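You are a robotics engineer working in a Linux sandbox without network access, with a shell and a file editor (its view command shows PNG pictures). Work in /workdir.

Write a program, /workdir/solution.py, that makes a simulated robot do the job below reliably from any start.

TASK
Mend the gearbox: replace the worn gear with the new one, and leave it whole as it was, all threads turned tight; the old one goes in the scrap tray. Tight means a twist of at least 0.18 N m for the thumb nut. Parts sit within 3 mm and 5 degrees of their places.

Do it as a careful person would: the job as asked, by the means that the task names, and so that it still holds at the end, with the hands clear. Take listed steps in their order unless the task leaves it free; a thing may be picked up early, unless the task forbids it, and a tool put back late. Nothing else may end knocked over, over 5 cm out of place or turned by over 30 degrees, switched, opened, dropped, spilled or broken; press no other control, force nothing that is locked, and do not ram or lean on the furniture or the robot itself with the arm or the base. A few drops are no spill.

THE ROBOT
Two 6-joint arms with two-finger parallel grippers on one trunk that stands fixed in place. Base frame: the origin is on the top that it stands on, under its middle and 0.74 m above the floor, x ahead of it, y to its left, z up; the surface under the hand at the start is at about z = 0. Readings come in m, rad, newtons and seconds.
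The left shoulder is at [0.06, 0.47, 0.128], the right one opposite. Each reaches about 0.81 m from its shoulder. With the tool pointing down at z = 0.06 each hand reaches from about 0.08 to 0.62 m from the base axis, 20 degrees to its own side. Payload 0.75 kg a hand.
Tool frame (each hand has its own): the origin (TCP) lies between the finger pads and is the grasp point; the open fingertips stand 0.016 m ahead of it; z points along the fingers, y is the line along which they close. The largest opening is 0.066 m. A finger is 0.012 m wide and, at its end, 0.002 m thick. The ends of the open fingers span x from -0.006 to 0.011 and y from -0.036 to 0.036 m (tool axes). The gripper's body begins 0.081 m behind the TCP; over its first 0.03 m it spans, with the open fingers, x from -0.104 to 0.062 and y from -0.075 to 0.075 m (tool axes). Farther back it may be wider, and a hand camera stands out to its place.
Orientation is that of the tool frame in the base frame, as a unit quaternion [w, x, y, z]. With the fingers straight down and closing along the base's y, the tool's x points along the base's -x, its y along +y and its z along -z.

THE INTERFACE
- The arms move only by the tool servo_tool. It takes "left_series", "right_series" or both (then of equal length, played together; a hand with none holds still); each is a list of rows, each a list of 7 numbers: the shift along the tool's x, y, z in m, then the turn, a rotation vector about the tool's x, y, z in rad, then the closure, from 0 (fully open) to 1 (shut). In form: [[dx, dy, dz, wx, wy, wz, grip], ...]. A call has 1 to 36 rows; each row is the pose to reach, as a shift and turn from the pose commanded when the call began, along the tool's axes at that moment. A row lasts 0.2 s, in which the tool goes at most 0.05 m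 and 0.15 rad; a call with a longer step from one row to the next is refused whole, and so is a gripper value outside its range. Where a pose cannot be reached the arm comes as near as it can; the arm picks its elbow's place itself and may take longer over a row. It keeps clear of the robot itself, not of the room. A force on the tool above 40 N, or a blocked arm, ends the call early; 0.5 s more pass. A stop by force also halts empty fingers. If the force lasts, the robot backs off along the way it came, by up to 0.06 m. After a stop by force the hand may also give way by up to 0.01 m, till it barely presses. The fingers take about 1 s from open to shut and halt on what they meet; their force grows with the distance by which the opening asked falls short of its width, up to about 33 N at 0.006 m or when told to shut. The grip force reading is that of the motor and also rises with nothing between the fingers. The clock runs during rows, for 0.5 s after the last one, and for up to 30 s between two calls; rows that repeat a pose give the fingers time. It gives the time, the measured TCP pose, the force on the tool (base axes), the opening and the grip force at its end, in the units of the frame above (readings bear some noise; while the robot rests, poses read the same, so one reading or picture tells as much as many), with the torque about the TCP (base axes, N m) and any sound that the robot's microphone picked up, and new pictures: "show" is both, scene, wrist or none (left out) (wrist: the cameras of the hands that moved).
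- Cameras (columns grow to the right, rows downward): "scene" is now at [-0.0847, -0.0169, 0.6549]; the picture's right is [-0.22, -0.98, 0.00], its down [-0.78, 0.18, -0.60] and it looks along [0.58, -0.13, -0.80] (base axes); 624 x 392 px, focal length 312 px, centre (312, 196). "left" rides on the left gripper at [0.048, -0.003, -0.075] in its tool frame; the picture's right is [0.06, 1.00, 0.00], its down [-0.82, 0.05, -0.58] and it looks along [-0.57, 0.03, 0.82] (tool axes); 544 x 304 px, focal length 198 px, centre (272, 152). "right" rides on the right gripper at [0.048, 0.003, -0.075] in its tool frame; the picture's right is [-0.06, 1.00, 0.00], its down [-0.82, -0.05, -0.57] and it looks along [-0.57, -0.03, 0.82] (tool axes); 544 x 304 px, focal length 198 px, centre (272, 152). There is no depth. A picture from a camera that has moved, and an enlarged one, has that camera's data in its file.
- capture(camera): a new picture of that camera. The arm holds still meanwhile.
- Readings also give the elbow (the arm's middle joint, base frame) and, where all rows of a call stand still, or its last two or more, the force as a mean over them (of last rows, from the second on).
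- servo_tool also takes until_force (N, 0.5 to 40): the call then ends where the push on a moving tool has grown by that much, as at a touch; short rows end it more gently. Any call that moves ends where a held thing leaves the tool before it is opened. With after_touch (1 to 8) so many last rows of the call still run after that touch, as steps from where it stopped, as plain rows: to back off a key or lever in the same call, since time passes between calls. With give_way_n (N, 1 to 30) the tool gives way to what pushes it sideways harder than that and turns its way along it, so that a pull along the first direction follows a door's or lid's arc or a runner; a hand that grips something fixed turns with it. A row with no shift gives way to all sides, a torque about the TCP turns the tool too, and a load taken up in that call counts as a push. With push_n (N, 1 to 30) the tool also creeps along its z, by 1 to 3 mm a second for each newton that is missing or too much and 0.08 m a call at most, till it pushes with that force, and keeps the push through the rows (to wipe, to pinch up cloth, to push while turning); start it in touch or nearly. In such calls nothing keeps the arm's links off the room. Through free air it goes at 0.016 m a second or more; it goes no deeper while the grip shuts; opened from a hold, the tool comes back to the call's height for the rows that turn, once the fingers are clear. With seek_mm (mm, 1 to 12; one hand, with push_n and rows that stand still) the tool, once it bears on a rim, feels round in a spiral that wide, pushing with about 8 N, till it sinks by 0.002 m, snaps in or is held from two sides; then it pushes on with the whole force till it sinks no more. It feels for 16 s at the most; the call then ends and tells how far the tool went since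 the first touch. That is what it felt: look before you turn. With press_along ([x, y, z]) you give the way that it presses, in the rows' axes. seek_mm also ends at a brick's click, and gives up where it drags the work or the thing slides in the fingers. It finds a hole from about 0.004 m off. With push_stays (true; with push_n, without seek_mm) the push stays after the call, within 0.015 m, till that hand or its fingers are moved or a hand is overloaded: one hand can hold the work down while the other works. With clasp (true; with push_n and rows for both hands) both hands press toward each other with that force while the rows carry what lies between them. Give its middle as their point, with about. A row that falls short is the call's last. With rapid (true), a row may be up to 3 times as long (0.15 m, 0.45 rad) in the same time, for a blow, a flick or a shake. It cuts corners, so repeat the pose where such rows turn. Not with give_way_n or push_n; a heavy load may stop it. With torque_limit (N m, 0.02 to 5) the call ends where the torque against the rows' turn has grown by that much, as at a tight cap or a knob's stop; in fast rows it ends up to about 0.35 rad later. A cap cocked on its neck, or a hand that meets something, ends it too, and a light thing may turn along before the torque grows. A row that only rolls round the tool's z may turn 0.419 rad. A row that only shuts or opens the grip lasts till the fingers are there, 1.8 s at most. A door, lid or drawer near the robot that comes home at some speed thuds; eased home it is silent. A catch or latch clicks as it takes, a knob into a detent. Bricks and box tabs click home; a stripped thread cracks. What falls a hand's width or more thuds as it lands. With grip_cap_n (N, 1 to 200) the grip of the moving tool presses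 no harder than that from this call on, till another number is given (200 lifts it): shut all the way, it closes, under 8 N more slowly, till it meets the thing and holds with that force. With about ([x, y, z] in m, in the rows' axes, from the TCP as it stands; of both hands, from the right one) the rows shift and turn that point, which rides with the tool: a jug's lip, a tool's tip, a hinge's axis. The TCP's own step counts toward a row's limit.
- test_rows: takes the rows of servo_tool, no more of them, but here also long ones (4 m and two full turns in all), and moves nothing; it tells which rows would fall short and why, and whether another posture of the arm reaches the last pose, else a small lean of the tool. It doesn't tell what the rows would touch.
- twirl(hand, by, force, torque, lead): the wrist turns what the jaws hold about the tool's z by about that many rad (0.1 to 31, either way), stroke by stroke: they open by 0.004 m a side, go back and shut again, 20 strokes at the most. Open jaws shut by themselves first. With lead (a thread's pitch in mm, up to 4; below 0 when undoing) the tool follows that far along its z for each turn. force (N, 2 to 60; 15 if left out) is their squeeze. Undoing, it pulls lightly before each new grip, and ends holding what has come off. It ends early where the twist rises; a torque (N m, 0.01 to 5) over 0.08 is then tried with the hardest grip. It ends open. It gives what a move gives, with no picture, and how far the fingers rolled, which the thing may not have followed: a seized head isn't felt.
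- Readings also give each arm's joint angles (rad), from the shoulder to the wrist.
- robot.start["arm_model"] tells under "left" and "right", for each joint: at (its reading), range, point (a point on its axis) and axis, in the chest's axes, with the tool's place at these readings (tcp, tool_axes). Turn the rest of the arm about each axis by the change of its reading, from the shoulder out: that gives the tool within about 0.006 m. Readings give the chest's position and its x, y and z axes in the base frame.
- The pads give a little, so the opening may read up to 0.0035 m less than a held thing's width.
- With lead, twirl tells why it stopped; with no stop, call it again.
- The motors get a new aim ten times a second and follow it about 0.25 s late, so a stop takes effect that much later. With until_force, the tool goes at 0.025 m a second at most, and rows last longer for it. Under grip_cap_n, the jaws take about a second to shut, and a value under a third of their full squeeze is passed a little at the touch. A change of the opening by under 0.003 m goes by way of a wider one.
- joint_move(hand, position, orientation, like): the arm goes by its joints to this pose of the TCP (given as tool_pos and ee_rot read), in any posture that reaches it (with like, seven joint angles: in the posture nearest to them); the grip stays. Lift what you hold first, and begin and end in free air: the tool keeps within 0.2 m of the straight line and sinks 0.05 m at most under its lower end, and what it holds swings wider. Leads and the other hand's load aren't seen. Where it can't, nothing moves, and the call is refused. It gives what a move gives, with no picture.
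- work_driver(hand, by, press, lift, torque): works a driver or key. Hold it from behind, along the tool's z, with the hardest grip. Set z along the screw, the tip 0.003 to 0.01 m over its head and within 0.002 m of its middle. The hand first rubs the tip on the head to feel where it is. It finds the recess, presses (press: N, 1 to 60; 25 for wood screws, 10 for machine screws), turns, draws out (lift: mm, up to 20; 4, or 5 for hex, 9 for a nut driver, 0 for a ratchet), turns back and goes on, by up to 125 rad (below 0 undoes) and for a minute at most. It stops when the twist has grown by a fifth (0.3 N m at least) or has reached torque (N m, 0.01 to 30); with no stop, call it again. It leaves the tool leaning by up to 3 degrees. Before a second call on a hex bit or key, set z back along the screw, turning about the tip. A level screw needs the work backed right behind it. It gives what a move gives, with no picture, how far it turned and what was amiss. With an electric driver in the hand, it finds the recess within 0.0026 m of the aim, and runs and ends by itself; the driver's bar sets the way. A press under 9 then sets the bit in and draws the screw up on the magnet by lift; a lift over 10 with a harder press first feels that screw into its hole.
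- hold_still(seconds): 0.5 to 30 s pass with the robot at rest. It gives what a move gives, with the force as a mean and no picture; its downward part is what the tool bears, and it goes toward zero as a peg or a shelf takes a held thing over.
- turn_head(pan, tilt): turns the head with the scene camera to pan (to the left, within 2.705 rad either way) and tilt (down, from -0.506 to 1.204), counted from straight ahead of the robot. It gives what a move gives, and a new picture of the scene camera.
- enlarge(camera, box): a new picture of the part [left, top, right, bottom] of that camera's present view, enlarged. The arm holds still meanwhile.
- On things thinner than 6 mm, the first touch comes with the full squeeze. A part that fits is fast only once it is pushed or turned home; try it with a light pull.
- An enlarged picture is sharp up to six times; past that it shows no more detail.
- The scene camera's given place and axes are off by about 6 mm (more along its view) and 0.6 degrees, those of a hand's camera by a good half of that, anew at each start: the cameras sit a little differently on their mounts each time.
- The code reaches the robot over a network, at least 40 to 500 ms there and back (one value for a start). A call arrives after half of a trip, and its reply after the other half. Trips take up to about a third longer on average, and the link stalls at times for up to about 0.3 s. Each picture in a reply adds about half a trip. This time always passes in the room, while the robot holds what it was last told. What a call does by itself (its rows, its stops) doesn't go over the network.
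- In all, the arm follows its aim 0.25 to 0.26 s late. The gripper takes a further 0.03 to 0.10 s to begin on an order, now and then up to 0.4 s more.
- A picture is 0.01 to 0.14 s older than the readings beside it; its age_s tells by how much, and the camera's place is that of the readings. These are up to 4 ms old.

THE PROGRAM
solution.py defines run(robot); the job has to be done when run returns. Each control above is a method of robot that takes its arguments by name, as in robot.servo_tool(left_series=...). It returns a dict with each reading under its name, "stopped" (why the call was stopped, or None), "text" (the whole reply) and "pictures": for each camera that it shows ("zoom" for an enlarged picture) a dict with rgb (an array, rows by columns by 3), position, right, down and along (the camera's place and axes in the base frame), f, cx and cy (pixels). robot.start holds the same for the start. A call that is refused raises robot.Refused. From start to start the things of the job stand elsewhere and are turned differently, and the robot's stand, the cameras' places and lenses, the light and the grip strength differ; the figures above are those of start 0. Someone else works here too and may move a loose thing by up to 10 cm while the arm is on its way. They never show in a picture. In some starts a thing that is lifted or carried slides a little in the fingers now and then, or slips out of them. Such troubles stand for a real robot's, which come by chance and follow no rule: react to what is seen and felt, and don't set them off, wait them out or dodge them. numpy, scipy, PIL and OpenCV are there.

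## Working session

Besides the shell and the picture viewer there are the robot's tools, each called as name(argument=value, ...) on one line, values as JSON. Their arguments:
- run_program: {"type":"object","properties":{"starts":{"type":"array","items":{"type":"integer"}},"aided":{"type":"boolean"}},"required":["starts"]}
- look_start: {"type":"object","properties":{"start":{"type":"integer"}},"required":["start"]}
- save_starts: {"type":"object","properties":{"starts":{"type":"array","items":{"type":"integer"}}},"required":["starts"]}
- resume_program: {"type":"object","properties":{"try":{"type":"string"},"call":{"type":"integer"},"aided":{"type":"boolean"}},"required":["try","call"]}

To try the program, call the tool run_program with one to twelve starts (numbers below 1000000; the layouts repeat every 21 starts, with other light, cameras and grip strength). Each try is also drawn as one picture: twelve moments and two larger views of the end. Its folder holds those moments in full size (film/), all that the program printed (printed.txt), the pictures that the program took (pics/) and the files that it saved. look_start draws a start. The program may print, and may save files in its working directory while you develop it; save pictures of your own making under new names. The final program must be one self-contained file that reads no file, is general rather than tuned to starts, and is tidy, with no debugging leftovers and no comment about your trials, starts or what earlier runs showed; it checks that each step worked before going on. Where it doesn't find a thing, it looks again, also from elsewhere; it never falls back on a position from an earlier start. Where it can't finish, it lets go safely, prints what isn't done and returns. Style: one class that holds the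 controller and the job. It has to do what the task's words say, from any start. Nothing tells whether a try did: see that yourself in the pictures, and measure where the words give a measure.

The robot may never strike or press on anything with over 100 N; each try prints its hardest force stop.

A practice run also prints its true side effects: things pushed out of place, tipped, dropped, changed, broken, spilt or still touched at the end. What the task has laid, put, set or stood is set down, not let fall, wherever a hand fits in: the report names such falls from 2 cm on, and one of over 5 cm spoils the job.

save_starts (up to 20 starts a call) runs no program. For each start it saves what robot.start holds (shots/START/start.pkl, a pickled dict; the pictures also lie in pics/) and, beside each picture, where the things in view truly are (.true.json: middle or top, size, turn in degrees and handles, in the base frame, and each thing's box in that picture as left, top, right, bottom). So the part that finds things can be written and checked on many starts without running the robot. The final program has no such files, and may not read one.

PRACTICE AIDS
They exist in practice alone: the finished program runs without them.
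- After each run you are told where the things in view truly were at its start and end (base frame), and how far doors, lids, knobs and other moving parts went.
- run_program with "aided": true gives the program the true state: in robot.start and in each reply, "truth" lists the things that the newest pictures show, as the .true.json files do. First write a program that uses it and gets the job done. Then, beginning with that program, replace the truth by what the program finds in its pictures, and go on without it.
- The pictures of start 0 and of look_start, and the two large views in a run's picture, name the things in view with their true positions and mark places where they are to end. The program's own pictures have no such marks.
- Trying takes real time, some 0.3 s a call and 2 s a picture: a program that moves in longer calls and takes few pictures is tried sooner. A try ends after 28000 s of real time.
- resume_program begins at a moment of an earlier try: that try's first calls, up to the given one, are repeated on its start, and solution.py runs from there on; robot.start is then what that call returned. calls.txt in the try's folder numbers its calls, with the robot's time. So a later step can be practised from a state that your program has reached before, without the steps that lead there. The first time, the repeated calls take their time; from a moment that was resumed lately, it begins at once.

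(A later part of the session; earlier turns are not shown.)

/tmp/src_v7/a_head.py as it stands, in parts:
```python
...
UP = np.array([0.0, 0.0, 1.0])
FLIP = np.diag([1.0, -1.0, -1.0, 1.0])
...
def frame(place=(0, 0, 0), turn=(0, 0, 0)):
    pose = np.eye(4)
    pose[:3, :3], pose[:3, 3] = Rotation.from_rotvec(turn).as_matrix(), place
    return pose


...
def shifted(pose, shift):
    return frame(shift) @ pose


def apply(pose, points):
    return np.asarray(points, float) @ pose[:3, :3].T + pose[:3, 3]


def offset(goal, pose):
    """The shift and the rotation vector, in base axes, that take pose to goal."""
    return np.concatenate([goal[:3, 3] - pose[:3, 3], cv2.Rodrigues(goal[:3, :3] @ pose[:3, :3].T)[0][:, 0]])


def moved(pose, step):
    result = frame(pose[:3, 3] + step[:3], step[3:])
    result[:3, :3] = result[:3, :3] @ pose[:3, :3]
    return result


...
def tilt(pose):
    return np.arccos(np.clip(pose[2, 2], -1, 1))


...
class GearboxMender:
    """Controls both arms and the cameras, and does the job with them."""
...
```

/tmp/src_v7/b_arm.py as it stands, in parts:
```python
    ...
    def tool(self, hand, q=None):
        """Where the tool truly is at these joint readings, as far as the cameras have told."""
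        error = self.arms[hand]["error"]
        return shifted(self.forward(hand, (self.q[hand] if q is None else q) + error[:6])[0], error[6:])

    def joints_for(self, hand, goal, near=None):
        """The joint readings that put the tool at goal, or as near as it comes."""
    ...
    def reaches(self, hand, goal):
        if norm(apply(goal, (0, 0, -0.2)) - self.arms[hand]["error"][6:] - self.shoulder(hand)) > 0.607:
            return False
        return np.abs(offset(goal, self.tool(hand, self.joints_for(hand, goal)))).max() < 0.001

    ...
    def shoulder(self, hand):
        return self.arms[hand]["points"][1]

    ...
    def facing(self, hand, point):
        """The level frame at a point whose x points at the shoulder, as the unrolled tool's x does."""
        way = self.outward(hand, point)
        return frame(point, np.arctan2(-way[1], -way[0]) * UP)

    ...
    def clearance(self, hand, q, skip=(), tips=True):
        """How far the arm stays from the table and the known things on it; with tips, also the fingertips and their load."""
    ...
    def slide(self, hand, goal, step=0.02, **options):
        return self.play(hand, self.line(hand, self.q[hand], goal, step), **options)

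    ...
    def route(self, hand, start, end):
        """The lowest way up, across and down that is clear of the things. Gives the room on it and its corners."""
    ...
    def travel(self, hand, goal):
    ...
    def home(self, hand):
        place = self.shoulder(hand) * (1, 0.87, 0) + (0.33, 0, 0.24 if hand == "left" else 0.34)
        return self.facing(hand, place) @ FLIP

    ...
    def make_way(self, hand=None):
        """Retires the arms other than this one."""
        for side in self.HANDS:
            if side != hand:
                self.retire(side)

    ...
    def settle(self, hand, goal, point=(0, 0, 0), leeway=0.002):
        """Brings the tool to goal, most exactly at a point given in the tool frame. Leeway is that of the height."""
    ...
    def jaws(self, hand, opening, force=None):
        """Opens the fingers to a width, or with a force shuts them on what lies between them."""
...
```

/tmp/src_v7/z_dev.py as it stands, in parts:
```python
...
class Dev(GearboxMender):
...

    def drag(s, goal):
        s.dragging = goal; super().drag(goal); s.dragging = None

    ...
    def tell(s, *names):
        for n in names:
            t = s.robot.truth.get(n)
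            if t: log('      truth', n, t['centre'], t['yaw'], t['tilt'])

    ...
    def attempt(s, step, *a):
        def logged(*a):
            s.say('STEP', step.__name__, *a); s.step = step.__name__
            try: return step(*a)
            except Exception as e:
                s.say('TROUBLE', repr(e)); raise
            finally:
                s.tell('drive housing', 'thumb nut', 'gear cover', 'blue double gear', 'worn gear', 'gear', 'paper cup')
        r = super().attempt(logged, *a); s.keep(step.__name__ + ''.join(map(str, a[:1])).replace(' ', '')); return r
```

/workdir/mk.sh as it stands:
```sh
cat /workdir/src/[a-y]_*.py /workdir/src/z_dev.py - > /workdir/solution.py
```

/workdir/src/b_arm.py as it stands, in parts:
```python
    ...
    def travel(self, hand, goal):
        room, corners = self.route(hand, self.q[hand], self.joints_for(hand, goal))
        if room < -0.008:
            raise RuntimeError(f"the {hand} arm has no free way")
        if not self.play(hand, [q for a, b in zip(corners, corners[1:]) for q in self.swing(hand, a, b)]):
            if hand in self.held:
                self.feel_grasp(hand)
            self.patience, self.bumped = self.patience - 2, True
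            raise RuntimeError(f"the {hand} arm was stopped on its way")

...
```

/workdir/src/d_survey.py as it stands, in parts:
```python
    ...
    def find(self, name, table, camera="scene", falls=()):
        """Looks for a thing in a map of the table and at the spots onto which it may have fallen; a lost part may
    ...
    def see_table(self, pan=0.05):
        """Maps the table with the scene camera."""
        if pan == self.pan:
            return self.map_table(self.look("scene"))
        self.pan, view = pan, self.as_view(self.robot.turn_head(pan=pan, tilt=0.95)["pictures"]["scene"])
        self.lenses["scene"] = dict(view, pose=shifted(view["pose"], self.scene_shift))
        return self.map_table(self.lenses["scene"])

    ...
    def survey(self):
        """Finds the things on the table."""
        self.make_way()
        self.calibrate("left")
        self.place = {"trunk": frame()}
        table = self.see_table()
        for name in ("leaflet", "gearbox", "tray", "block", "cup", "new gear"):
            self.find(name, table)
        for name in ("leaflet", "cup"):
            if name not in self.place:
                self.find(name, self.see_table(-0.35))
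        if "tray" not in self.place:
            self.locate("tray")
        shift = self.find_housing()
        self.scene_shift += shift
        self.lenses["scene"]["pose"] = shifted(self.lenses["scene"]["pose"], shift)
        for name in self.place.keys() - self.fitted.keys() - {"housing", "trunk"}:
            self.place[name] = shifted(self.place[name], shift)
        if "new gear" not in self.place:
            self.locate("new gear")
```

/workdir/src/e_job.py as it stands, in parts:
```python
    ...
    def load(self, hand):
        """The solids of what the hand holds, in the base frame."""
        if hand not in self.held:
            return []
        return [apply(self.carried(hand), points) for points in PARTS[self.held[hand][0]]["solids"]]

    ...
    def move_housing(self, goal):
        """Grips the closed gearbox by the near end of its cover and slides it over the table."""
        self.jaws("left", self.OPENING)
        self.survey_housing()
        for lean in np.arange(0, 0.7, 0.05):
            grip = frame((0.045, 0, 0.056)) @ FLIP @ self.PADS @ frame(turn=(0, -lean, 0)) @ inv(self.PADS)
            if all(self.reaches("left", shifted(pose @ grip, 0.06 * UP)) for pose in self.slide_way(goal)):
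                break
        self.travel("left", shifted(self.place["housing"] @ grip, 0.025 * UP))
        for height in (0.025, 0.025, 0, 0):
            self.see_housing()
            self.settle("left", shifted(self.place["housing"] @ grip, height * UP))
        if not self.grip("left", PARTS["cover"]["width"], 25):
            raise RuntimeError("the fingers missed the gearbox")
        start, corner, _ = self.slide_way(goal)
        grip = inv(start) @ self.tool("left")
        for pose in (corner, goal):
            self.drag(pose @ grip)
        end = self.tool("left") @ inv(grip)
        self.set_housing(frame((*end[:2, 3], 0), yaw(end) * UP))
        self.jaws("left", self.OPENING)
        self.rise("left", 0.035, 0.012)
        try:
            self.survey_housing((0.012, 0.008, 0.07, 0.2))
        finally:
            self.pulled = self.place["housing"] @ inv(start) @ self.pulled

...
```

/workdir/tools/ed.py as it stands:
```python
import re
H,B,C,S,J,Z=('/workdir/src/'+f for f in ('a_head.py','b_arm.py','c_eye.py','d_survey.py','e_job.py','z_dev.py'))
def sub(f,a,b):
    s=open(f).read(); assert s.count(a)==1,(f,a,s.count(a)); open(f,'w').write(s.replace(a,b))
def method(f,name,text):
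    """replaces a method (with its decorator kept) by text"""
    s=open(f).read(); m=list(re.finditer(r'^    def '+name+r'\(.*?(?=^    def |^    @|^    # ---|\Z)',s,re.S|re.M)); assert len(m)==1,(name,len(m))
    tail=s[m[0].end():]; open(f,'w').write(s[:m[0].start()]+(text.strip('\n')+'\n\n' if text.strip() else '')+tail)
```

resume_program(try="041_start49", call=316, aided=true)

```text
start 49: the program ran to its end; ended at 719 s after 102 calls; force stops 0; side effects: none; picture: runs/042_start49/film.png
truly, at the start (base frame, m): gear middle [0.203, 0.096, 0.013], turned 57.0 degrees; gear cover middle [0.389, -0.021, 0.035], turned 135.0 degrees; thumb nut middle [0.389, -0.021, 0.066], turned 135.0 degrees; scrap tray top [0.452, -0.247, 0.004], turned 148.0 degrees; scrap tray middle [0.452, -0.247, 0.014], turned 148.0 degrees; paper cup middle [0.279, -0.11, 0.056], turned 120.0 degrees; drive housing middle [0.418, -0.051, 0.036], turned 135.0 degrees; leaflet middle [0.168, -0.224, 0.133], turned 137.0 degrees
truly, at the end (base frame, m): gear cover middle [0.376, 0.004, 0.035], turned 133.0 degrees; thumb nut middle [0.377, 0.004, 0.072], turned -171.0 degrees; worn gear middle [0.132, 0.006, 0.013], turned 111.0 degrees; scrap tray top [0.452, -0.247, 0.004], turned 148.0 degrees; drive housing middle [0.405, -0.026, 0.036], turned 133.0 degrees; paper cup middle [0.279, -0.11, 0.056], turned 120.0 degrees; leaflet middle [0.168, -0.224, 0.133], turned 137.0 degrees; scrap tray middle [0.452, -0.247, 0.014], turned 148.0 degrees
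Trying again, as the thumb nut has to be gripped anew.
```

```bash
cd /workdir; grep -n "SOUGHT\|STOP\|TROUBLE\|best_grasp\|FIND\|truth thumb\|grasp\|settle" runs/042_start49/log.txt | cut -c1-200 | head -50
```

```text
10:#12 t468    FIND left thumb nut 0.0
11:      truth thumb nut [0.373, -0.013, 0.071] 172.0 90
30:#32 t512    FIND left thumb nut 0.6066666666666667
31:      truth thumb nut [0.373, -0.013, 0.071] 172.0 90
32:#32 t512 SOUGHT thumb nut [365.29 -13.19  69.61] tilt 89 fitted None
33:      truth thumb nut [0.373, -0.013, 0.071] 172.0 90
34:#33 t637    best_grasp left thumb nut part tilt 89 rel 83 tool tilt 10 roll -42
36:#39 t644    settle 4 [-0.16 -0.15 -1.06] [ 0.11 -0.32 -0.2 ]
37:#40 t644    settle 0 [-0.16 -0.15 -1.06] [ 0.11 -0.32 -0.2 ]
38:#43 t650    grasp thumb nut [11.5   0.08 12.67] axis [-56.89  -0.44] gap 0.0248 False
39:#43 t650 TROUBLE RuntimeError('the thumb nut has to be gripped anew')
41:      truth thumb nut [0.367, -0.013, 0.101] 173.0 90
48:#45 t655    grasp thumb nut [11.5   0.08 12.67] axis [-56.89  -0.44] gap 0.0248 False
53:#55 t672    FIND left thumb nut 0.7681159420289855
54:      truth thumb nut [0.196, 0.097, 0.008] 157.0 0
55:#55 t672 SOUGHT thumb nut [188.52  92.43   0.25] tilt 1 fitted None
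56:      truth thumb nut [0.196, 0.097, 0.008] 157.0 0
57:#56 t674    best_grasp left thumb nut part tilt 1 rel 0 tool tilt 1 roll -2
60:#59 t677    best_grasp left thumb nut part tilt 3 rel 0 tool tilt 3 roll -3
63:#66 t684    settle 5 [ 0.01 -0.1   0.14] [-0.01  0.31 -0.22]
65:#67 t684    settle 0 [-0.15 -0.09  0.24] [-0.04  0.39 -0.31]
67:#70 t688    grasp thumb nut [-2.62  0.13 21.04] axis [ 2.85 -0.19] gap 0.0244 True
70:#72 t692    grasp thumb nut [-2.72  0.07 21.25] axis [3.04 0.01] gap 0.0244 True
72:#79 t699    settle 6 [ 0.15 -0.41  2.48] [ 0.02 -0.17 -0.17]
74:#80 t699    grasp thumb nut [-2.74  0.07 21.22] axis [ 3.17 -0.04] gap 0.0244 True
76:#88 t707    settle 7 [ 0.57 -0.02  1.83] [ 0.36 -0.58  0.21]
78:#89 t707    grasp thumb nut [-2.73  0.07 21.21] axis [ 3.17 -0.04] gap 0.0244 True
80:#93 t710    settle 3 [-0.11  0.6  -1.31] [ 0.29 -0.41 -0.12]
82:#94 t710    grasp thumb nut [-2.71  0.07 21.2 ] axis [3.11 0.  ] gap 0.0244 True
93:      truth thumb nut [0.377, 0.004, 0.072] -171.0 0
```

```bash
cd /workdir && for f in runs/0{29,30,31,32,33,37,39,40}_*/log.txt; do echo -n "$(dirname $f | sed 's/runs.//'): "; grep "identify scene leaflet" $f | head -4 | sed 's/.*\] \[/[/' | tr '\n' ';' ; echo; done; sed -n 1,75p runs/033_start2/log.txt | cut -c1-190; cat tools/off.py | head -80
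```

```text
029_start56: 
029_start59: [ 182.14 -218.81    3.18] 136 tilt 0 0.69;
029_start81: [ 182.31 -267.57    0.96] 146 tilt 2 0.84;
030_start42: [ 213.01 -228.42   -6.47] 137 tilt 1 0.79;
030_start56: [ 176.25 -267.08   -2.04] 157 tilt 3 0.55;
030_start59: [ 181.95 -218.75    3.28] 136 tilt 0 0.69;
030_start81: [ 182.3  -267.61    1.01] 146 tilt 2 0.73;
031_start24: [ 247.21 -262.16    1.93] 132 tilt 0 0.76;
031_start31: [ 169.42 -241.99   12.64] 139 tilt 1 0.82;
031_start32: [ 132.08 -251.96   -0.91] 145 tilt 1 0.82;
031_start33: [ 259.18 -274.14    0.51] 137 tilt 2 0.7;
032_start10: [ 181.67 -240.14    2.96] 139 tilt 1 0.84;
032_start11: [ 142.88 -265.64    2.13] 146 tilt 2 0.76;
032_start12: [ 237.96 -257.13   -1.82] 136 tilt 1 0.77;
032_start3: [ 231.89 -260.91    2.1 ] 132 tilt 1 0.68;
033_start15: [ 179.01 -244.91   -1.89] 137 tilt 1 0.85;
033_start19: [ 175.34 -264.03    4.95] 128 tilt 1 0.79;
033_start2: [ 256.78 -136.77   -0.31] 99 tilt 1 -0.03;[ 281.49 -150.3    -8.26] 88 tilt 6 0.72;[ 224.65 -185.44    1.12] 97 tilt 1 0.42;[243.42 169.24   0.36] 136 tilt 0 -0.12;
033_start3: [ 231.24 -260.49    3.16] 132 tilt 1 0.67;
037_start49: [ 162.84 -222.78   -7.4 ] 137 tilt 1 0.78;
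039_start109: [ 263.42 -372.12   -3.61] 137 tilt 1 0.76;
039_start67: [ 270.22 -385.81   -3.67] 138 tilt 2 0.78;
040_start109: [ 263.89 -372.47   -3.92] 137 tilt 1 0.77;
040_start28: [ 161.73 -226.32   -1.33] 135 tilt 1 0.8;
040_start67: [ 270.66 -386.29   -4.22] 138 tilt 2 0.78;
#0 t0 STEP survey
#1 t1    route left 126 top 240 to [390.1  408.99 240.  ]
#3 t6    route right 126 top 340 to [ 390.1  -408.81  340.  ]
#6 t11    fit  [-3.91  6.36  1.94] [-0.1   0.11 -0.01] 0.93
#8 t11    identify scene leaflet [177.18 -45.94  -0.  ] [ 256.78 -136.77   -0.31] 99 tilt 1 -0.03
#9 t11    identify scene leaflet [ 388.44 -152.4    -0.  ] [ 281.49 -150.3    -8.26] 88 tilt 6 0.72
#10 t11    identify scene gearbox [445.49 -86.14  -0.  ] [ 408.36 -116.51    0.53] -97 tilt 3 0.35
#11 t11    identify scene tray [ 512.94 -266.09   -0.  ] [ 505.92 -263.65   -0.61] 106 tilt 1 0.81
#12 t11    identify scene block [288.22 100.5   -0.  ] [284.87  98.58   2.4 ] 45 tilt 0 0.75
#13 t11    identify scene cup [ 441.49 -205.41   -0.  ] [ 422.19 -230.55    1.03] 0 tilt 1 0.26
#14 t11    identify scene new gear [219.29  92.62  -0.  ] [231.77  90.05   7.39] 4 tilt 16 0.24
#15 t11    identify scene new gear [ 465.47 -159.46   -0.  ] [ 455.24 -142.42    5.01] 0 tilt 17 0.2
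#16 t11    identify scene new gear [ -3.25 -70.84  -0.  ] [  5.02 -46.55   5.57] 17 tilt 11 0.23
#17 t11    identify scene new gear [491.07 -66.9   -0.  ] [463.15 -78.65  -2.47] 5 tilt 0 0.15
#19 t11    identify scene cup [ 455.26 -197.87   -0.  ] [ 421.2  -234.45   -2.17] 0 tilt 0 0.26
#21 t11    identify scene gearbox [445.49 -88.02  -0.  ] [420.33 -90.62   1.24] 82 tilt 2 0.33
#23 t11    identify scene gearbox [443.34 -86.1   -0.  ] [ 404.33 -115.44    1.  ] 83 tilt 2 0.45
#23 t11    route left -6 top 347 to [360.71  75.31  29.94]
#26 t114    fit housing [0. 0. 0.] [0. 0. 0.] 0.0
#26 t114    fit housing [0. 0. 0.] [0. 0. 0.] 0.0
#26 t114    fit housing [0. 0. 0.] [0. 0. 0.] 0.0
#26 t114 TROUBLE RuntimeError('the housing is not where it was')
      truth drive housing [0.419, -0.05, 0.036] 135.0 0
      truth thumb nut [0.389, -0.021, 0.066] 135.0 0
      truth gear cover [0.389, -0.021, 0.035] 135.0 0
      truth gear [0.242, 0.105, 0.021] -134.0 23
      truth paper cup [0.408, -0.193, 0.037] -176.0 83
#26 t114 RECOVER
#27 t117    route left 18 top 240 to [390.1  408.99 240.  ]
#30 t123    identify scene gearbox [443.62 -84.27  -0.  ] [391.84 -27.84  -6.77] 135 tilt 1 0.77
#30 t123    route left 23 top 242 to [363.54   0.43 105.  ]
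#32 t140    fit housing [ 5.83 -0.27  0.95] [3.39 0.18 1.13] 0.77
#32 t140 STEP survey
#32 t140    route left 19 top 240 to [390.1  408.99 240.  ]
#35 t147    identify scene leaflet [ 313.58 -117.48   -0.  ] [ 224.65 -185.44    1.12] 97 tilt 1 0.42
#36 t147    identify scene leaflet [170.53  70.49  -0.  ] [243.42 169.24   0.36] 136 tilt 0 -0.12
#37 t147    identify scene leaflet [ 273.66 -350.37   -0.  ] [ 252.75 -358.     -0.06] 46 tilt 0 0.36
#38 t147    identify scene leaflet [  79.04 -147.42   -0.  ] [  87.97 -256.21    1.25] 85 tilt 4 -0.19
#39 t147    identify scene gearbox [394.8 -39.2  -0. ] [391.28 -28.22  -6.17] 135 tilt 1 0.76
#40 t147    identify scene tray [ 512.94 -266.1    -0.  ] [ 505.75 -263.68   -0.56] 106 tilt 1 0.8
#41 t147    identify scene block [290.19  98.53  -0.  ] [284.76  98.62   2.3 ] 45 tilt 1 0.76
#42 t147    identify scene cup [ 400.   -215.29   -0.  ] [ 403.46 -229.14   -0.22] 0 tilt 1 0.21
#43 t147    identify scene new gear [219.29  94.59  -0.  ] [226.85  89.36   8.47] -2 tilt 27 0.21
#44 t147    identify scene new gear [ 408.35 -153.56   -0.  ] [ 377.89 -163.53    0.88] 7 tilt 1 0.15
#45 t147    identify scene new gear [ 363.06 -149.62   -0.  ] [ 373.35 -159.2     8.77] 20 tilt 32 0.17
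#46 t147    identify scene new gear [ -5.22 -70.84  -0.  ] [  4.77 -52.17  -0.14] 0 tilt 0 0.25
#48 t147    identify scene cup [ 403.9  -207.75   -0.  ] [ 387.08 -226.19   -0.63] 0 tilt 1 0.12
#48 t147    route left 25 top 238 to [362.98   0.06 105.  ]
#50 t229    fit housing [ 7.   -4.05 -0.2 ] [-1.52  0.11  0.44] 0.9
#50 t229    route left 29 top 240 to [390.1  408.99 240.  ]
#53 t235    identify scene new gear [217.29  98.64  -0.  ] [239.01 104.54  12.7 ] 3 tilt 23 0.58
      truth drive housing [0.419, -0.05, 0.036] 135.0 0
      truth thumb nut [0.389, -0.021, 0.066] 135.0 0
      truth gear cover [0.389, -0.021, 0.035] 135.0 0
      truth gear [0.242, 0.105, 0.021] -134.0 23
      truth paper cup [0.408, -0.193, 0.037] -176.0 83
#53 t235 STEP unscrew
#54 t245    route left 26 top 244 to [360.41   6.85 104.91]
#56 t250    fit housing [-0.11  0.05  0.27] [-0.4   0.05 -0.14] 0.88
#56 t250    route left 1000 top 91 to [356.96  10.11  86.14]
#58 t252    fit housing [-0.13  0.1  -0.14] [-0.   -0.    0.01] 0.89
#59 t254    settle 1 [-0.    0.62  1.14] [ 0.22  0.2  -0.07]
#60 t254    fit housing [-1.19  0.27  0.28] [-0.01 -0.03 -0.14] 0.72
#61 t256    settle 1 [ 0.   -0.06 -1.99] [-0.34 -0.22  0.29]
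#67 t264    route left 1000 top 106 to [349.11  32.75 105.71]
#69 t265    fit housing [ 1.42  0.04 -1.63] [ 0.77 -1.49 -0.37] 0.83
#70 t267    route left 1000 top 106 to [349.74  32.68 105.25]
#72 t268    fit housing [ 0.04 -0.11 -0.39] [0.49 0.   0.04] 0.86
#72 t268    fit thumb nut [ 0.39  0.47 -1.66] [ -0.12   0.18 -14.57] 0.74
#72 t268    seen thumb nut [0.35 0.45 0.34] [ -0.12   0.18 -14.57]
#72 t268    route left 27 top 115 to [377.25   3.59  99.91]
#74 t270    fit housing [0.72 0.36 0.25] [-0.   -0.01  0.12] 0.87
#76 t273    settle 2 [-0.27 -0.48 -1.12] [-0.27  0.5   0.1 ]
#77 t273    fit housing [ 0.06  0.29 -0.09] [-0.01 -0.01 -0.05] 0.88
#81 t277    settle 2 [-0.41  0.39 -1.21] [-0.07  0.51  0.  ]
"""offline helpers: loads the sources, fake robot"""
import sys,pickle,json,glob,time
from PIL import Image
exec(''.join(open(f).read() for f in sorted(glob.glob('/workdir/src/[a-y]_*.py'))))
np.set_printoptions(precision=4,suppress=True,linewidth=200)
class Fake:
    def __init__(s,start): s.start=start
def loadpic(f):
    p=json.load(open(f.replace('.png','.json'))); p['rgb']=np.array(Image.open(f).convert('RGB')); return p
def overlay(view,edges,pose,hulls=None,sc=1.5,gain=1.3,hidden=()):
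    im=np.clip(255*(np.asarray(view['rgb'],float)/255.*gain)**0.7,0,255).astype(np.uint8)
    m=GearboxMender.unhidden(view,[*view['fingers'],*hidden]); im[...,2]=np.where(m>0,im[...,2],np.minimum(im[...,2].astype(int)+40,255))
    im=cv2.resize(im,None,fx=sc,fy=sc,interpolation=cv2.INTER_CUBIC)
    if hulls: edges=GearboxMender.visible(edges,hulls,apply(inv(pose),view['pose'][:3,3]))
    for u in project(view,apply(pose,edges[:,:3])):
        if abs(u).max()<5000: cv2.circle(im,tuple(np.round((u*sc-.5)*16).astype(int)),16,(255,0,0),-1,cv2.LINE_AA,4)
    return im
def sheet(ims,cols,out='/tmp/m.png'):
    h=max(i.shape[0] for i in ims); w=max(i.shape[1] for i in ims); rows=(len(ims)+cols-1)//cols
    M=np.zeros((rows*h,cols*w,3),np.uint8)
    for k,i in enumerate(ims): M[k//cols*h:k//cols*h+i.shape[0],k%cols*w:k%cols*w+i.shape[1]]=i
    Image.fromarray(M).save(out)
def bundle(obs,groups,names,fixed=(),rounds=3,span=.0007,verbose=True):
    """obs: list of [view, pose, hulls, hidden]; groups: list of edge arrays. Solves outward and z offsets per group."""
    K=len(groups); par=np.zeros((K,2)); M=GearboxMender
    base=np.vstack([np.c_[g,np.full(len(g),k)] for k,g in enumerate(groups)])
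    for rnd in range(rounds):
        A=np.zeros((2*K,2*K)); b=np.zeros(2*K); parts=[]; cnt=np.zeros((K,2)); rs=[[] for _ in range(K)]
        e=base.copy(); out=np.cross(e[:,3:6],UP); gi=e[:,7].astype(int); e[:,:3]+=out*par[gi,:1]+UP*par[gi,1:]
        for o in obs:
            v,T,hs,hid=o; mask=M.unhidden(v,[*v['fingers'],*hid]); s=M.visible(e,hs,apply(inv(T),v['pose'][:3,3]))
            if len(o)>4: pass
            s=s[sample(mask,project(v,apply(T,s[:,:3]))[None])[0]>.99]
            sc=v['f']/norm(T[:3,3]-v['pose'][:3,3]); reach=max(3,round(span*sc)); px,n,J=M.imaged(v,s[:,:7],T)
            r=M.edge_offsets(v,s[:,:7],px,n,reach,int(np.clip(.0014*sc,2,12))); g=s[:,7].astype(int); ok=np.isfinite(r)
            np.add.at(cnt[:,0],g,1); np.add.at(cnt[:,1],g[ok&(np.abs(np.nan_to_num(r))<max(.8,.0002*sc))],1)
            r,J,s,g=r[ok],J[ok],s[ok],g[ok]; B=np.zeros((len(r),2*K))
            for k in range(K): rs[k]+=list(r[g==k]/sc*1e3)
            B[np.arange(len(r)),2*g]=(J[:,:3]*(np.cross(s[:,3:6],UP)@T[:3,:3].T)).sum(1); B[np.arange(len(r)),2*g+1]=J[:,:3]@T[:3,2]
            soft=max(.6,.25*reach); w=.3/(soft*(1+(r/soft)**2))**2; C=inv((J.T*w)@J+np.diag([1/.01**2]*3+[1/.1**2]*3)); JB=(J.T*w)@B; Jr=(J.T*w)@r
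            A+=(B.T*w)@B-JB.T@C@JB; b+=(B.T*w)@r-JB.T@C@Jr; parts.append((C,JB,Jr))
        sig=np.array([[1e-6 if n+'.'+c in fixed else 4e-4 for c in 'nz'] for n in names]).ravel()
        d=np.linalg.solve(A+np.diag(1/sig**2),b-par.ravel()/sig**2); par+=d.reshape(K,2)
        for o,(C,JB,Jr) in zip(obs,parts): o[1]=moved(o[1],C@(Jr-JB@d))
    sd=np.sqrt(np.diag(inv(A+np.diag(1/sig**2)))).reshape(K,2)
    for k,n in enumerate(names): print(f'{n:10s} out {par[k,0]*1e3:6.2f} z {par[k,1]*1e3:6.2f}  sd {sd[k,0]*1e3:.2f} {sd[k,1]*1e3:.2f} seen {int(cnt[k,0])} share {cnt[k,1]/max(cnt[k,0],1):.2f} mad {np.median(np.abs(rs[k])) if rs[k] else 0:.2f}')
    return par
def getfits(run):
    F=pickle.load(open(f'/workdir/runs/{run}/fits.pkl','rb'))
    for f in F:
        v=f['view']; v['rgb']=v['rgb'].astype(np.float32); v['tone']=np.log(v['rgb'].mean(2)+12)
    return F
def show(f,sc=1,pose=None,gain=1.3,edges=None):
    im=overlay(f['view'],f['edges'] if edges is None else edges,f['pose'] if pose is None else pose,f['hulls'],sc,gain,f['hidden']).copy()
    cv2.putText(im,f"#{f['n']} {f['tag']} {f['share']:.2f}",(5,15),0,.5,(0,255,0),1,cv2.LINE_AA); return im
```

```bash
cd /workdir && cat > /tmp/e2.py <<'EOF'
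exec(open('/workdir/tools/ed.py').read())
sub(B,'''        room, corners = self.route(hand, self.q[hand], self.joints_for(hand, goal))
        if room < -0.008:
''','''        end = self.joints_for(hand, goal)
        if norm((self.tool(hand, end) - goal)[:3, 3]) > 0.02:
            raise RuntimeError(f"the {hand} arm does not reach so far")
        room, corners = self.route(hand, self.q[hand], end)
        if room < -0.008:
''')
method(J,'drag','''
    def drag(self, hand, goal):
        """Takes a hand level to goal against friction, in short steps, aiming past each by as much as the soft arm lags."""
        start, lead = self.tool(hand), np.zeros(3)
        way = offset(goal, start) * (1, 1, 0, 0, 0, 1)
        for share in [*np.linspace(0, 1, int(norm(way[:2]) / 0.015) + 2)[1:], 1, 1]:
            if norm(offset(goal, self.tool(hand)) * (1, 1, 0, 0, 0, 0.1)) < 0.004:
                return
            step = moved(start, share * way)
            if not self.slide(hand, shifted(step, lead), 0.01, touch=True):
                return
            lead += (step - self.tool(hand))[:3, 3] * (0.8, 0.8, 0)
            lead *= min(1, 0.045 / (norm(lead) + 1e-9))

    def push_off(self):
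        """Pushes the raised end of the leaflet's stand back with shut fingers, so that it slides off what props it up."""
        leaflet = self.place["leaflet"]
        end, back = np.sign(leaflet[2, 0]), leaflet[:3, 1] * (1, 1, 0)
        point = apply(leaflet, (0.18 * end, -0.082, 0.025))
        hand = min(self.HANDS, key=lambda hand: norm(point - self.shoulder(hand)))
        lean = np.cross(0.35 * back - 0.4 * end * leaflet[:3, 0], UP)
        touching = moved(self.facing(hand, point) @ FLIP, np.r_[0, 0, 0, lean]) @ frame(-0.016 * UP)
        self.jaws(hand, 0.004)
        self.travel(hand, shifted(touching, 0.03 * (UP - back)))
        self.settle(hand, shifted(touching, -0.02 * back))
        self.drag(hand, shifted(touching, 0.065 * back))
        self.slide(hand, shifted(touching, 0.05 * (UP - back)))
        self.make_way()
''')
sub(J,'self.drag(pose @ grip)','self.drag("left", pose @ grip)')
sub(Z,'''    def drag(s, goal):
        s.dragging = goal; super().drag(goal); s.dragging = None''','''    def drag(s, hand, goal):
        s.dragging = goal; super().drag(hand, goal); s.dragging = None; s.tell('leaflet')''')
sub(Z,"'gear', 'paper cup')","'gear', 'paper cup', 'leaflet')")
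sub(S,'''                self.find(name, self.see_table(-0.35))
        if "tray"''','''                self.find(name, self.see_table(-0.35))
        if tilt(self.place.get("leaflet", frame())) > 0.09:
            self.push_off()
            raise RuntimeError("the leaflet's stand was propped up")
        if "tray"''')
EOF
python3 /tmp/e2.py && sh mk.sh < tools/full.txt && cat > /tmp/k8.py <<'EOF'
exec(open('/workdir/tools/off.py').read())
st=pickle.load(open('/workdir/shots/2/start.pkl','rb'))
class R(Fake): Refused=KeyError
s=GearboxMender(R(st))
L=frame((0.261,-0.163,0.166),(0,0,np.radians(88)))@frame(turn=(0,-np.radians(9),0))@frame((0,0,-0.1325))
print(L)
s.place['leaflet']=L
s.place['gearbox']=frame((0.389,-0.021,0),(0,0,np.radians(135)))
s.q['left']=s.joints_for('left',s.home('left'))
s.reading['left_finger_gap']=0.004
def tr(hand,g,*a,**k):
    q=s.joints_for(hand,g); print(hand,g[:3,3],'reach',s.reaches(hand,g),'clear',s.clearance(hand,q),s.clearance(hand,q,tips=False),s.clearance(hand,q,['leaflet']),q)
s.jaws=lambda *a:None; s.settle=s.drag=s.slide=tr; s.make_way=lambda:None
def tv(hand,g):
    tr(hand,g); r=s.route(hand,s.q[hand],s.joints_for(hand,g)); print('route',r[0])
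s.travel=tv
s.push_off()
EOF
python3 /tmp/k8.py
```

```text
[[ 0.0345 -0.9994 -0.0055  0.2617]
 [ 0.9871  0.0349 -0.1563 -0.1423]
 [ 0.1564  0.      0.9877  0.0351]
 [ 0.      0.      0.      1.    ]]
left [0.3853 0.0334 0.1318] reach True clear 0.03242669078430939 0.046277825331283454 0.038589539742658 [ 0.7448  0.6912  0.9352  0.528   1.5311 -0.2721]
route 0.04239717592016
left [0.3753 0.0338 0.1018] reach True clear 0.00874847361079045 0.022599570938464788 0.0235896603951849 [ 0.7572  0.6727  1.0691  0.5338  1.4254 -0.3201]
left [0.2903 0.0367 0.1018] reach True clear -0.03717430216961333 -0.028159559883573455 0.03561361132295167 [ 0.8773  0.4533  1.4472  0.5595  1.2293 -0.3025]
left [0.4053 0.0327 0.1518] reach True clear 0.058590619524929555 0.07354680543884208 0.058590619524929555 [ 0.7212  0.7781  0.7106  0.5296  1.662  -0.223 ]
```

run_program(starts=[44,151], aided=true)

```text
start 44: the program ran to its end; ended at 2179 s after 744 calls; force stops 0; side effects: none; picture: runs/043_start44/film.png
truly, at the start (base frame, m): gear middle [0.242, 0.105, 0.021], turned -134.0 degrees; gear cover middle [0.389, -0.021, 0.035], turned 135.0 degrees; thumb nut middle [0.389, -0.021, 0.066], turned 135.0 degrees; scrap tray top [0.507, -0.256, 0.004], turned 106.0 degrees; leaflet middle [0.261, -0.163, 0.166], turned 88.0 degrees; paper cup middle [0.408, -0.193, 0.037], turned -176.0 degrees; drive housing middle [0.419, -0.05, 0.036], turned 135.0 degrees; scrap tray middle [0.507, -0.256, 0.014], turned 106.0 degrees
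truly, at the end (base frame, m): gear cover middle [0.386, -0.019, 0.035], turned 134.0 degrees; thumb nut middle [0.387, -0.019, 0.066], turned 60.0 degrees; worn gear middle [0.033, 0.136, 0.014], turned -59.0 degrees; scrap tray top [0.508, -0.256, 0.004], turned 105.0 degrees; paper cup middle [0.408, -0.193, 0.037], turned -176.0 degrees; scrap tray middle [0.508, -0.256, 0.014], turned 105.0 degrees; leaflet middle [0.231, -0.151, 0.138], turned 95.0 degrees
Trying again, as the leaflet's stand was propped up.
Trying again, as the worn gear has left the fingers.
Trying again, as the worn gear is not where it was.
Trying again, as the worn gear was not found.
Stopped, as the worn gear was not found. Not done: scrapping the worn gear.

start 151: the program ran to its end; ended at 719 s after 487 calls; force stops 0; side effects: none; picture: runs/043_start151/film.png
truly, at the start (base frame, m): gear middle [0.341, 0.113, 0.02], turned -165.0 degrees; gear cover middle [0.424, -0.057, 0.035], turned 135.0 degrees; thumb nut middle [0.424, -0.057, 0.066], turned 135.0 degrees; scrap tray top [0.593, -0.263, 0.004], turned 159.0 degrees; paper cup middle [0.315, -0.145, 0.056], turned 120.0 degrees; leaflet middle [0.257, -0.381, 0.133], turned 137.0 degrees; drive housing middle [0.454, -0.086, 0.036], turned 135.0 degrees; scrap tray middle [0.593, -0.263, 0.014], turned 159.0 degrees
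truly, at the end (base frame, m): brass pinion middle [0.456, -0.065, 0.039], turned 141.0 degrees; gear middle [0.402, -0.024, 0.031], turned -153.0 degrees; blue double gear middle [0.429, -0.045, 0.036], turned 144.0 degrees; gear cover middle [0.429, -0.046, 0.035], turned 142.0 degrees; thumb nut middle [0.429, -0.045, 0.066], turned 58.0 degrees; worn gear middle [0.596, -0.262, 0.017], turned 43.0 degrees; scrap tray top [0.597, -0.262, 0.004], turned 159.0 degrees; leaflet middle [0.257, -0.381, 0.133], turned 137.0 degrees; paper cup middle [0.315, -0.155, 0.056], turned 113.0 degrees; scrap tray middle [0.597, -0.262, 0.014], turned 159.0 degrees
The gearbox is mended and tight, and the worn gear lies in the scrap tray.
```

```bash
cd /workdir; grep -n "STEP\|SOUGHT\|STOP\|TROUBLE\|FIND\|working_place\|truth leaflet\|sound\|thud" runs/043_start44/log.txt | cut -c1-170 | awk '!s[substr($0,index($0,":"))]++' | head -70; grep -n "dragged\|working_place\|truth paper" runs/043_start151/log.txt | cut -c1-170 | awk '!s[substr($0,index($0,":"))]++' | head -50
```

```text
1:#0 t0 STEP survey
29:      truth leaflet [0.232, -0.151, 0.138] 95.0 1
31:#36 t111 TROUBLE RuntimeError("the leaflet's stand was propped up")
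39:#36 t111 STEP survey
55:#47 t140 STEP unscrew
57:#49 t147    working_place [ 22.52 -33.97] -18.33464944418633 {'block': array([130.45,  60.4 ])}
118:#135 t301 STEP take_out thumb nut
138:#152 t326 STEP take_out cover
164:#192 t381 STEP take_out double gear
188:#208 t410 STEP take_out worn gear
212:#230 t451 STEP put_in new gear
256:#269 t515 STEP put_in double gear
306:#309 t571 STEP put_in cover
357:#354 t632 STEP put_in thumb nut
393:#380 t668 STEP screw_on
421:   #442 STOP stopped in row 13 (left hand): the torque grew by the amount asked; the commanded pose is now the measured one
449:#465 t820 STEP put_back
469:      truth leaflet [0.231, -0.151, 0.138] 95.0 1
480:#487 t845 STEP scrap worn gear
498:   #507 STOP stopped in row 11 (right hand): the held thing left the tool; the commanded pose is now the measured one
499:   #507 ['heard: thud']
500:#507 t886 TROUBLE RuntimeError('the worn gear has left the fingers')
510:#508 t888 STEP scrap worn gear
515:#516 t904    FIND left worn gear 0.6046396395905564
520:#520 t926    FIND left worn gear 0.7911904761904762
522:#520 t926 SOUGHT worn gear [ 31.74 148.45  25.55] tilt 135 fitted None
537:#530 t962 TROUBLE RuntimeError('the worn gear is not where it was')
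547:#531 t965 STEP scrap worn gear
555:#541 t976    FIND right worn gear 0.0
563:#548 t1016    FIND right worn gear 0.0
568:#552 t1059    FIND right worn gear 0.0
575:#559 t1082    FIND right worn gear 0.0
588:#572 t1130    FIND left worn gear 0.0
597:#580 t1209    FIND scene worn gear 0.0
605:#587 t1209    FIND scene worn gear 0.0
612:#593 t1209    FIND scene worn gear 0.0
615:#596 t1342    FIND left worn gear 0.0
624:#605 t1346    FIND left worn gear 0.0
633:#614 t1393    FIND left worn gear 0.0
640:#621 t1452    FIND left worn gear 0.0
647:#628 t1496    FIND left worn gear 0.0
656:#637 t1548    FIND right worn gear 0.0
658:#637 t1548 TROUBLE RuntimeError('the worn gear was not found')
668:#637 t1548 STEP scrap worn gear
676:#647 t1596    FIND right worn gear 0.0
684:#654 t1637    FIND right worn gear 0.0
689:#658 t1684    FIND right worn gear 0.0
696:#665 t1707    FIND right worn gear 0.0
709:#678 t1755    FIND left worn gear 0.0
718:#686 t1827    FIND scene worn gear 0.0
726:#693 t1827    FIND scene worn gear 0.0
733:#699 t1827    FIND scene worn gear 0.0
736:#702 t1951    FIND left worn gear 0.0
745:#711 t1956    FIND left worn gear 0.0
753:#719 t1998    FIND left worn gear 0.0
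761:#727 t2044    FIND left worn gear 0.0
768:#734 t2092    FIND left worn gear 0.0
777:#743 t2139    FIND right worn gear 0.0
779:#743 t2139 TROUBLE RuntimeError('the worn gear was not found')
17:      truth paper cup [0.315, -0.145, 0.056] 120.0 0
21:#17 t39    working_place [99.61 75.94] 22.918311805232985 {'block': array([  21.68, -111.3 ]), 'cup': array([-52.97,  91.24])}
33:#33 t59    dragged [-7.35 42.76 -0.15] [ 3.7   0.13 17.92] aim [-7.7  37.8  -0.56] F [-2.8, 8.7, 2.5] [-0.17, 0.31, -0.82] 0.0573
34:#34 t60    dragged [-4.65 26.75 -0.89] [ 1.68  0.56 11.8 ] aim [-5.5  21.24 -1.05] F [-6.9, 10.7, 6.9] [0.25, 0.05, -0.35] 0.0579
35:#35 t62    dragged [-2.37 11.01 -1.34] [0.47 0.05 6.69] aim [-3.58  7.39 -1.49] F [-4.9, 9.6, 4.3] [0.29, 0.08, -0.49] 0.0579
36:#36 t63    dragged [-1.23 -1.55 -1.57] [-0.68 -0.33  2.05] aim [-1.58 -3.94 -1.96] F [-2.6, 7.1, 2.9] [0.44, -0.03, -0.83] 0.0575
38:#37 t64    dragged [-107.38    1.41   25.24] [-0.9  -1.72  1.95] aim [-99.11  -1.27  23.4 ] F [8.3, -11.5, -0.7] [-0.1, 0.02, -0.41] 0.0575
39:#38 t66    dragged [-91.6    5.57  21.19] [-1.05 -1.63  0.85] aim [-78.44  -3.23  18.13] F [9.0, -10.7, -1.4] [-0.03, -0.1, -0.14] 0.0575
40:#39 t68    dragged [-76.75   6.4   17.35] [-1.35 -1.65 -0.4 ] aim [-59.13  -8.38  13.23] F [9.3, -8.4, -2.8] [-0.37, -0.04, -0.09] 0.0575
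41:#40 t70    dragged [-63.73   6.36  14.24] [-1.69 -2.   -1.45] aim [-40.43 -14.04   8.48] F [9.2, -5.0, 0.5] [-0.38, -0.16, 0.06] 0.0575
42:#41 t72    dragged [-45.73   1.72   9.04] [-2.36 -1.74 -2.39] aim [-20.83 -19.53   3.5 ] F [9.2, -4.4, 0.0] [-0.41, -0.17, 0.29] 0.0576
43:#42 t74    dragged [-28.51   1.07   5.17] [-2.28 -1.77 -2.43] aim [ -4.48 -21.17  -0.66] F [9.1, -3.5, 1.0] [-0.33, -0.04, 0.19] 0.0576
44:#43 t76    dragged [-16.61  -0.79   1.92] [-2.14 -1.94 -2.5 ] aim [  9.47 -22.14  -4.22] F [9.9, -5.5, -0.2] [0.06, -0.17, 0.23] 0.0572
45:#44 t79    dragged [-1.28 -1.51 -2.15] [-2.34 -2.06 -2.77] aim [ 25.13 -21.48  -8.22] F [9.4, -5.2, 0.0] [-0.28, -0.24, 0.18] 0.0572
46:#45 t80    dragged [ 1.16 -1.63 -2.36] [-2.31 -2.06 -2.64] aim [ 25.68 -20.28  -8.36] F [9.4, -4.9, 0.0] [-0.38, -0.13, 0.33] 0.0572
47:#46 t82    dragged [ 2.79 -1.33 -2.95] [-2.25 -1.94 -2.31] aim [ 24.35 -18.99  -8.03] F [8.5, -6.1, -0.1] [-0.38, -0.09, 0.35] 0.0572
88:      truth paper cup [0.309, -0.152, 0.056] 125.0 0
425:#434 t627    dragged [111.9   -0.97 -29.17] [-0.76  1.06  0.24] aim [ 98.43  -0.08 -25.76] F [-9.6, 16.3, 9.0] [-0.24, 0.15, 0.25] 0.0577
426:#435 t629    dragged [ 98.42 -11.92 -24.71] [-0.13  1.94  1.08] aim [ 73.6    0.65 -19.31] F [-13.1, 13.2, 7.7] [-0.03, 0.11, 0.41] 0.0577
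427:#436 t632    dragged [ 81.24 -13.27 -19.47] [0.64 1.92 2.33] aim [ 48.48  10.15 -12.84] F [-15.1, 8.5, 6.1] [0.46, -0.01, 0.36] 0.0577
428:#437 t634    dragged [ 62.26 -10.16 -14.62] [1.27 1.84 3.6 ] aim [26.   20.75 -7.06] F [-15.1, 7.0, 5.4] [0.16, -0.07, 0.1] 0.0577
429:#438 t637    dragged [41.66 -4.59 -9.1 ] [1.47 1.9  3.96] aim [ 8.21 28.21 -2.48] F [-12.7, 3.0, 3.1] [0.18, -0.16, -0.23] 0.0577
430:#439 t640    dragged [30.48 -2.61 -5.8 ] [1.22 2.2  3.79] aim [-3.82 30.65  0.63] F [-14.9, 7.3, 4.5] [-0.04, -0.08, -0.12] 0.0571
431:#440 t642    dragged [17.27 -2.86 -2.32] [1.41 2.31 3.65] aim [-17.58  31.     4.2 ] F [-15.0, 8.6, 5.1] [-0.08, -0.03, -0.06] 0.0571
432:#441 t645    dragged [ 2.27 -2.96  1.86] [1.32 2.13 3.63] aim [-31.56  31.11   7.84] F [-16.1, 9.9, 5.1] [0.23, -0.1, 0.15] 0.0571
433:#442 t647    dragged [-5.56  4.17  3.54] [1.28 1.58 3.2 ] aim [-31.07  31.62   7.71] F [-4.6, 0.6, -5.1] [-0.08, 0.14, -0.61] 0.0571
434:#443 t649    dragged [-10.82  10.54   4.92] [1.07 0.91 2.45] aim [-26.21  28.3    6.46] F [-1.8, -6.4, 2.5] [0.22, 0.08, -0.58] 0.0574
436:#444 t650    dragged [ -8.73 -20.11   7.4 ] [ -3.2    1.35 -16.78] aim [ -7.88 -20.24   6.94] F [0.4, -4.6, 2.1] [0.38, -0.11, 0.96] 0.0575
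437:#445 t651    dragged [-4.66 -4.93  6.45] [ -1.52   1.3  -10.39] aim [ -2.62 -10.2    5.49] F [1.4, -4.2, 1.6] [0.4, -0.07, 1.1] 0.0575
438:#446 t652    dragged [-1.7   8.27  5.92] [ 0.27  1.06 -3.82] aim [ 3.04 -4.21  3.96] F [5.6, -6.2, 0.5] [-0.1, 0.25, 0.99] 0.0576
439:#447 t654    dragged [-1.41  8.32  5.76] [ 0.24  0.22 -3.57] aim [  5.49 -10.8    3.36] F [8.5, -7.1, 0.4] [-0.09, 0.33, 0.82] 0.0576
440:#448 t655    dragged [-0.25  7.7   5.34] [-0.3   0.33 -3.18] aim [  7.69 -17.43   2.82] F [7.7, -3.8, -2.9] [-0.29, 0.06, 0.44] 0.0576
450:      truth paper cup [0.315, -0.155, 0.056] 113.0 0
```

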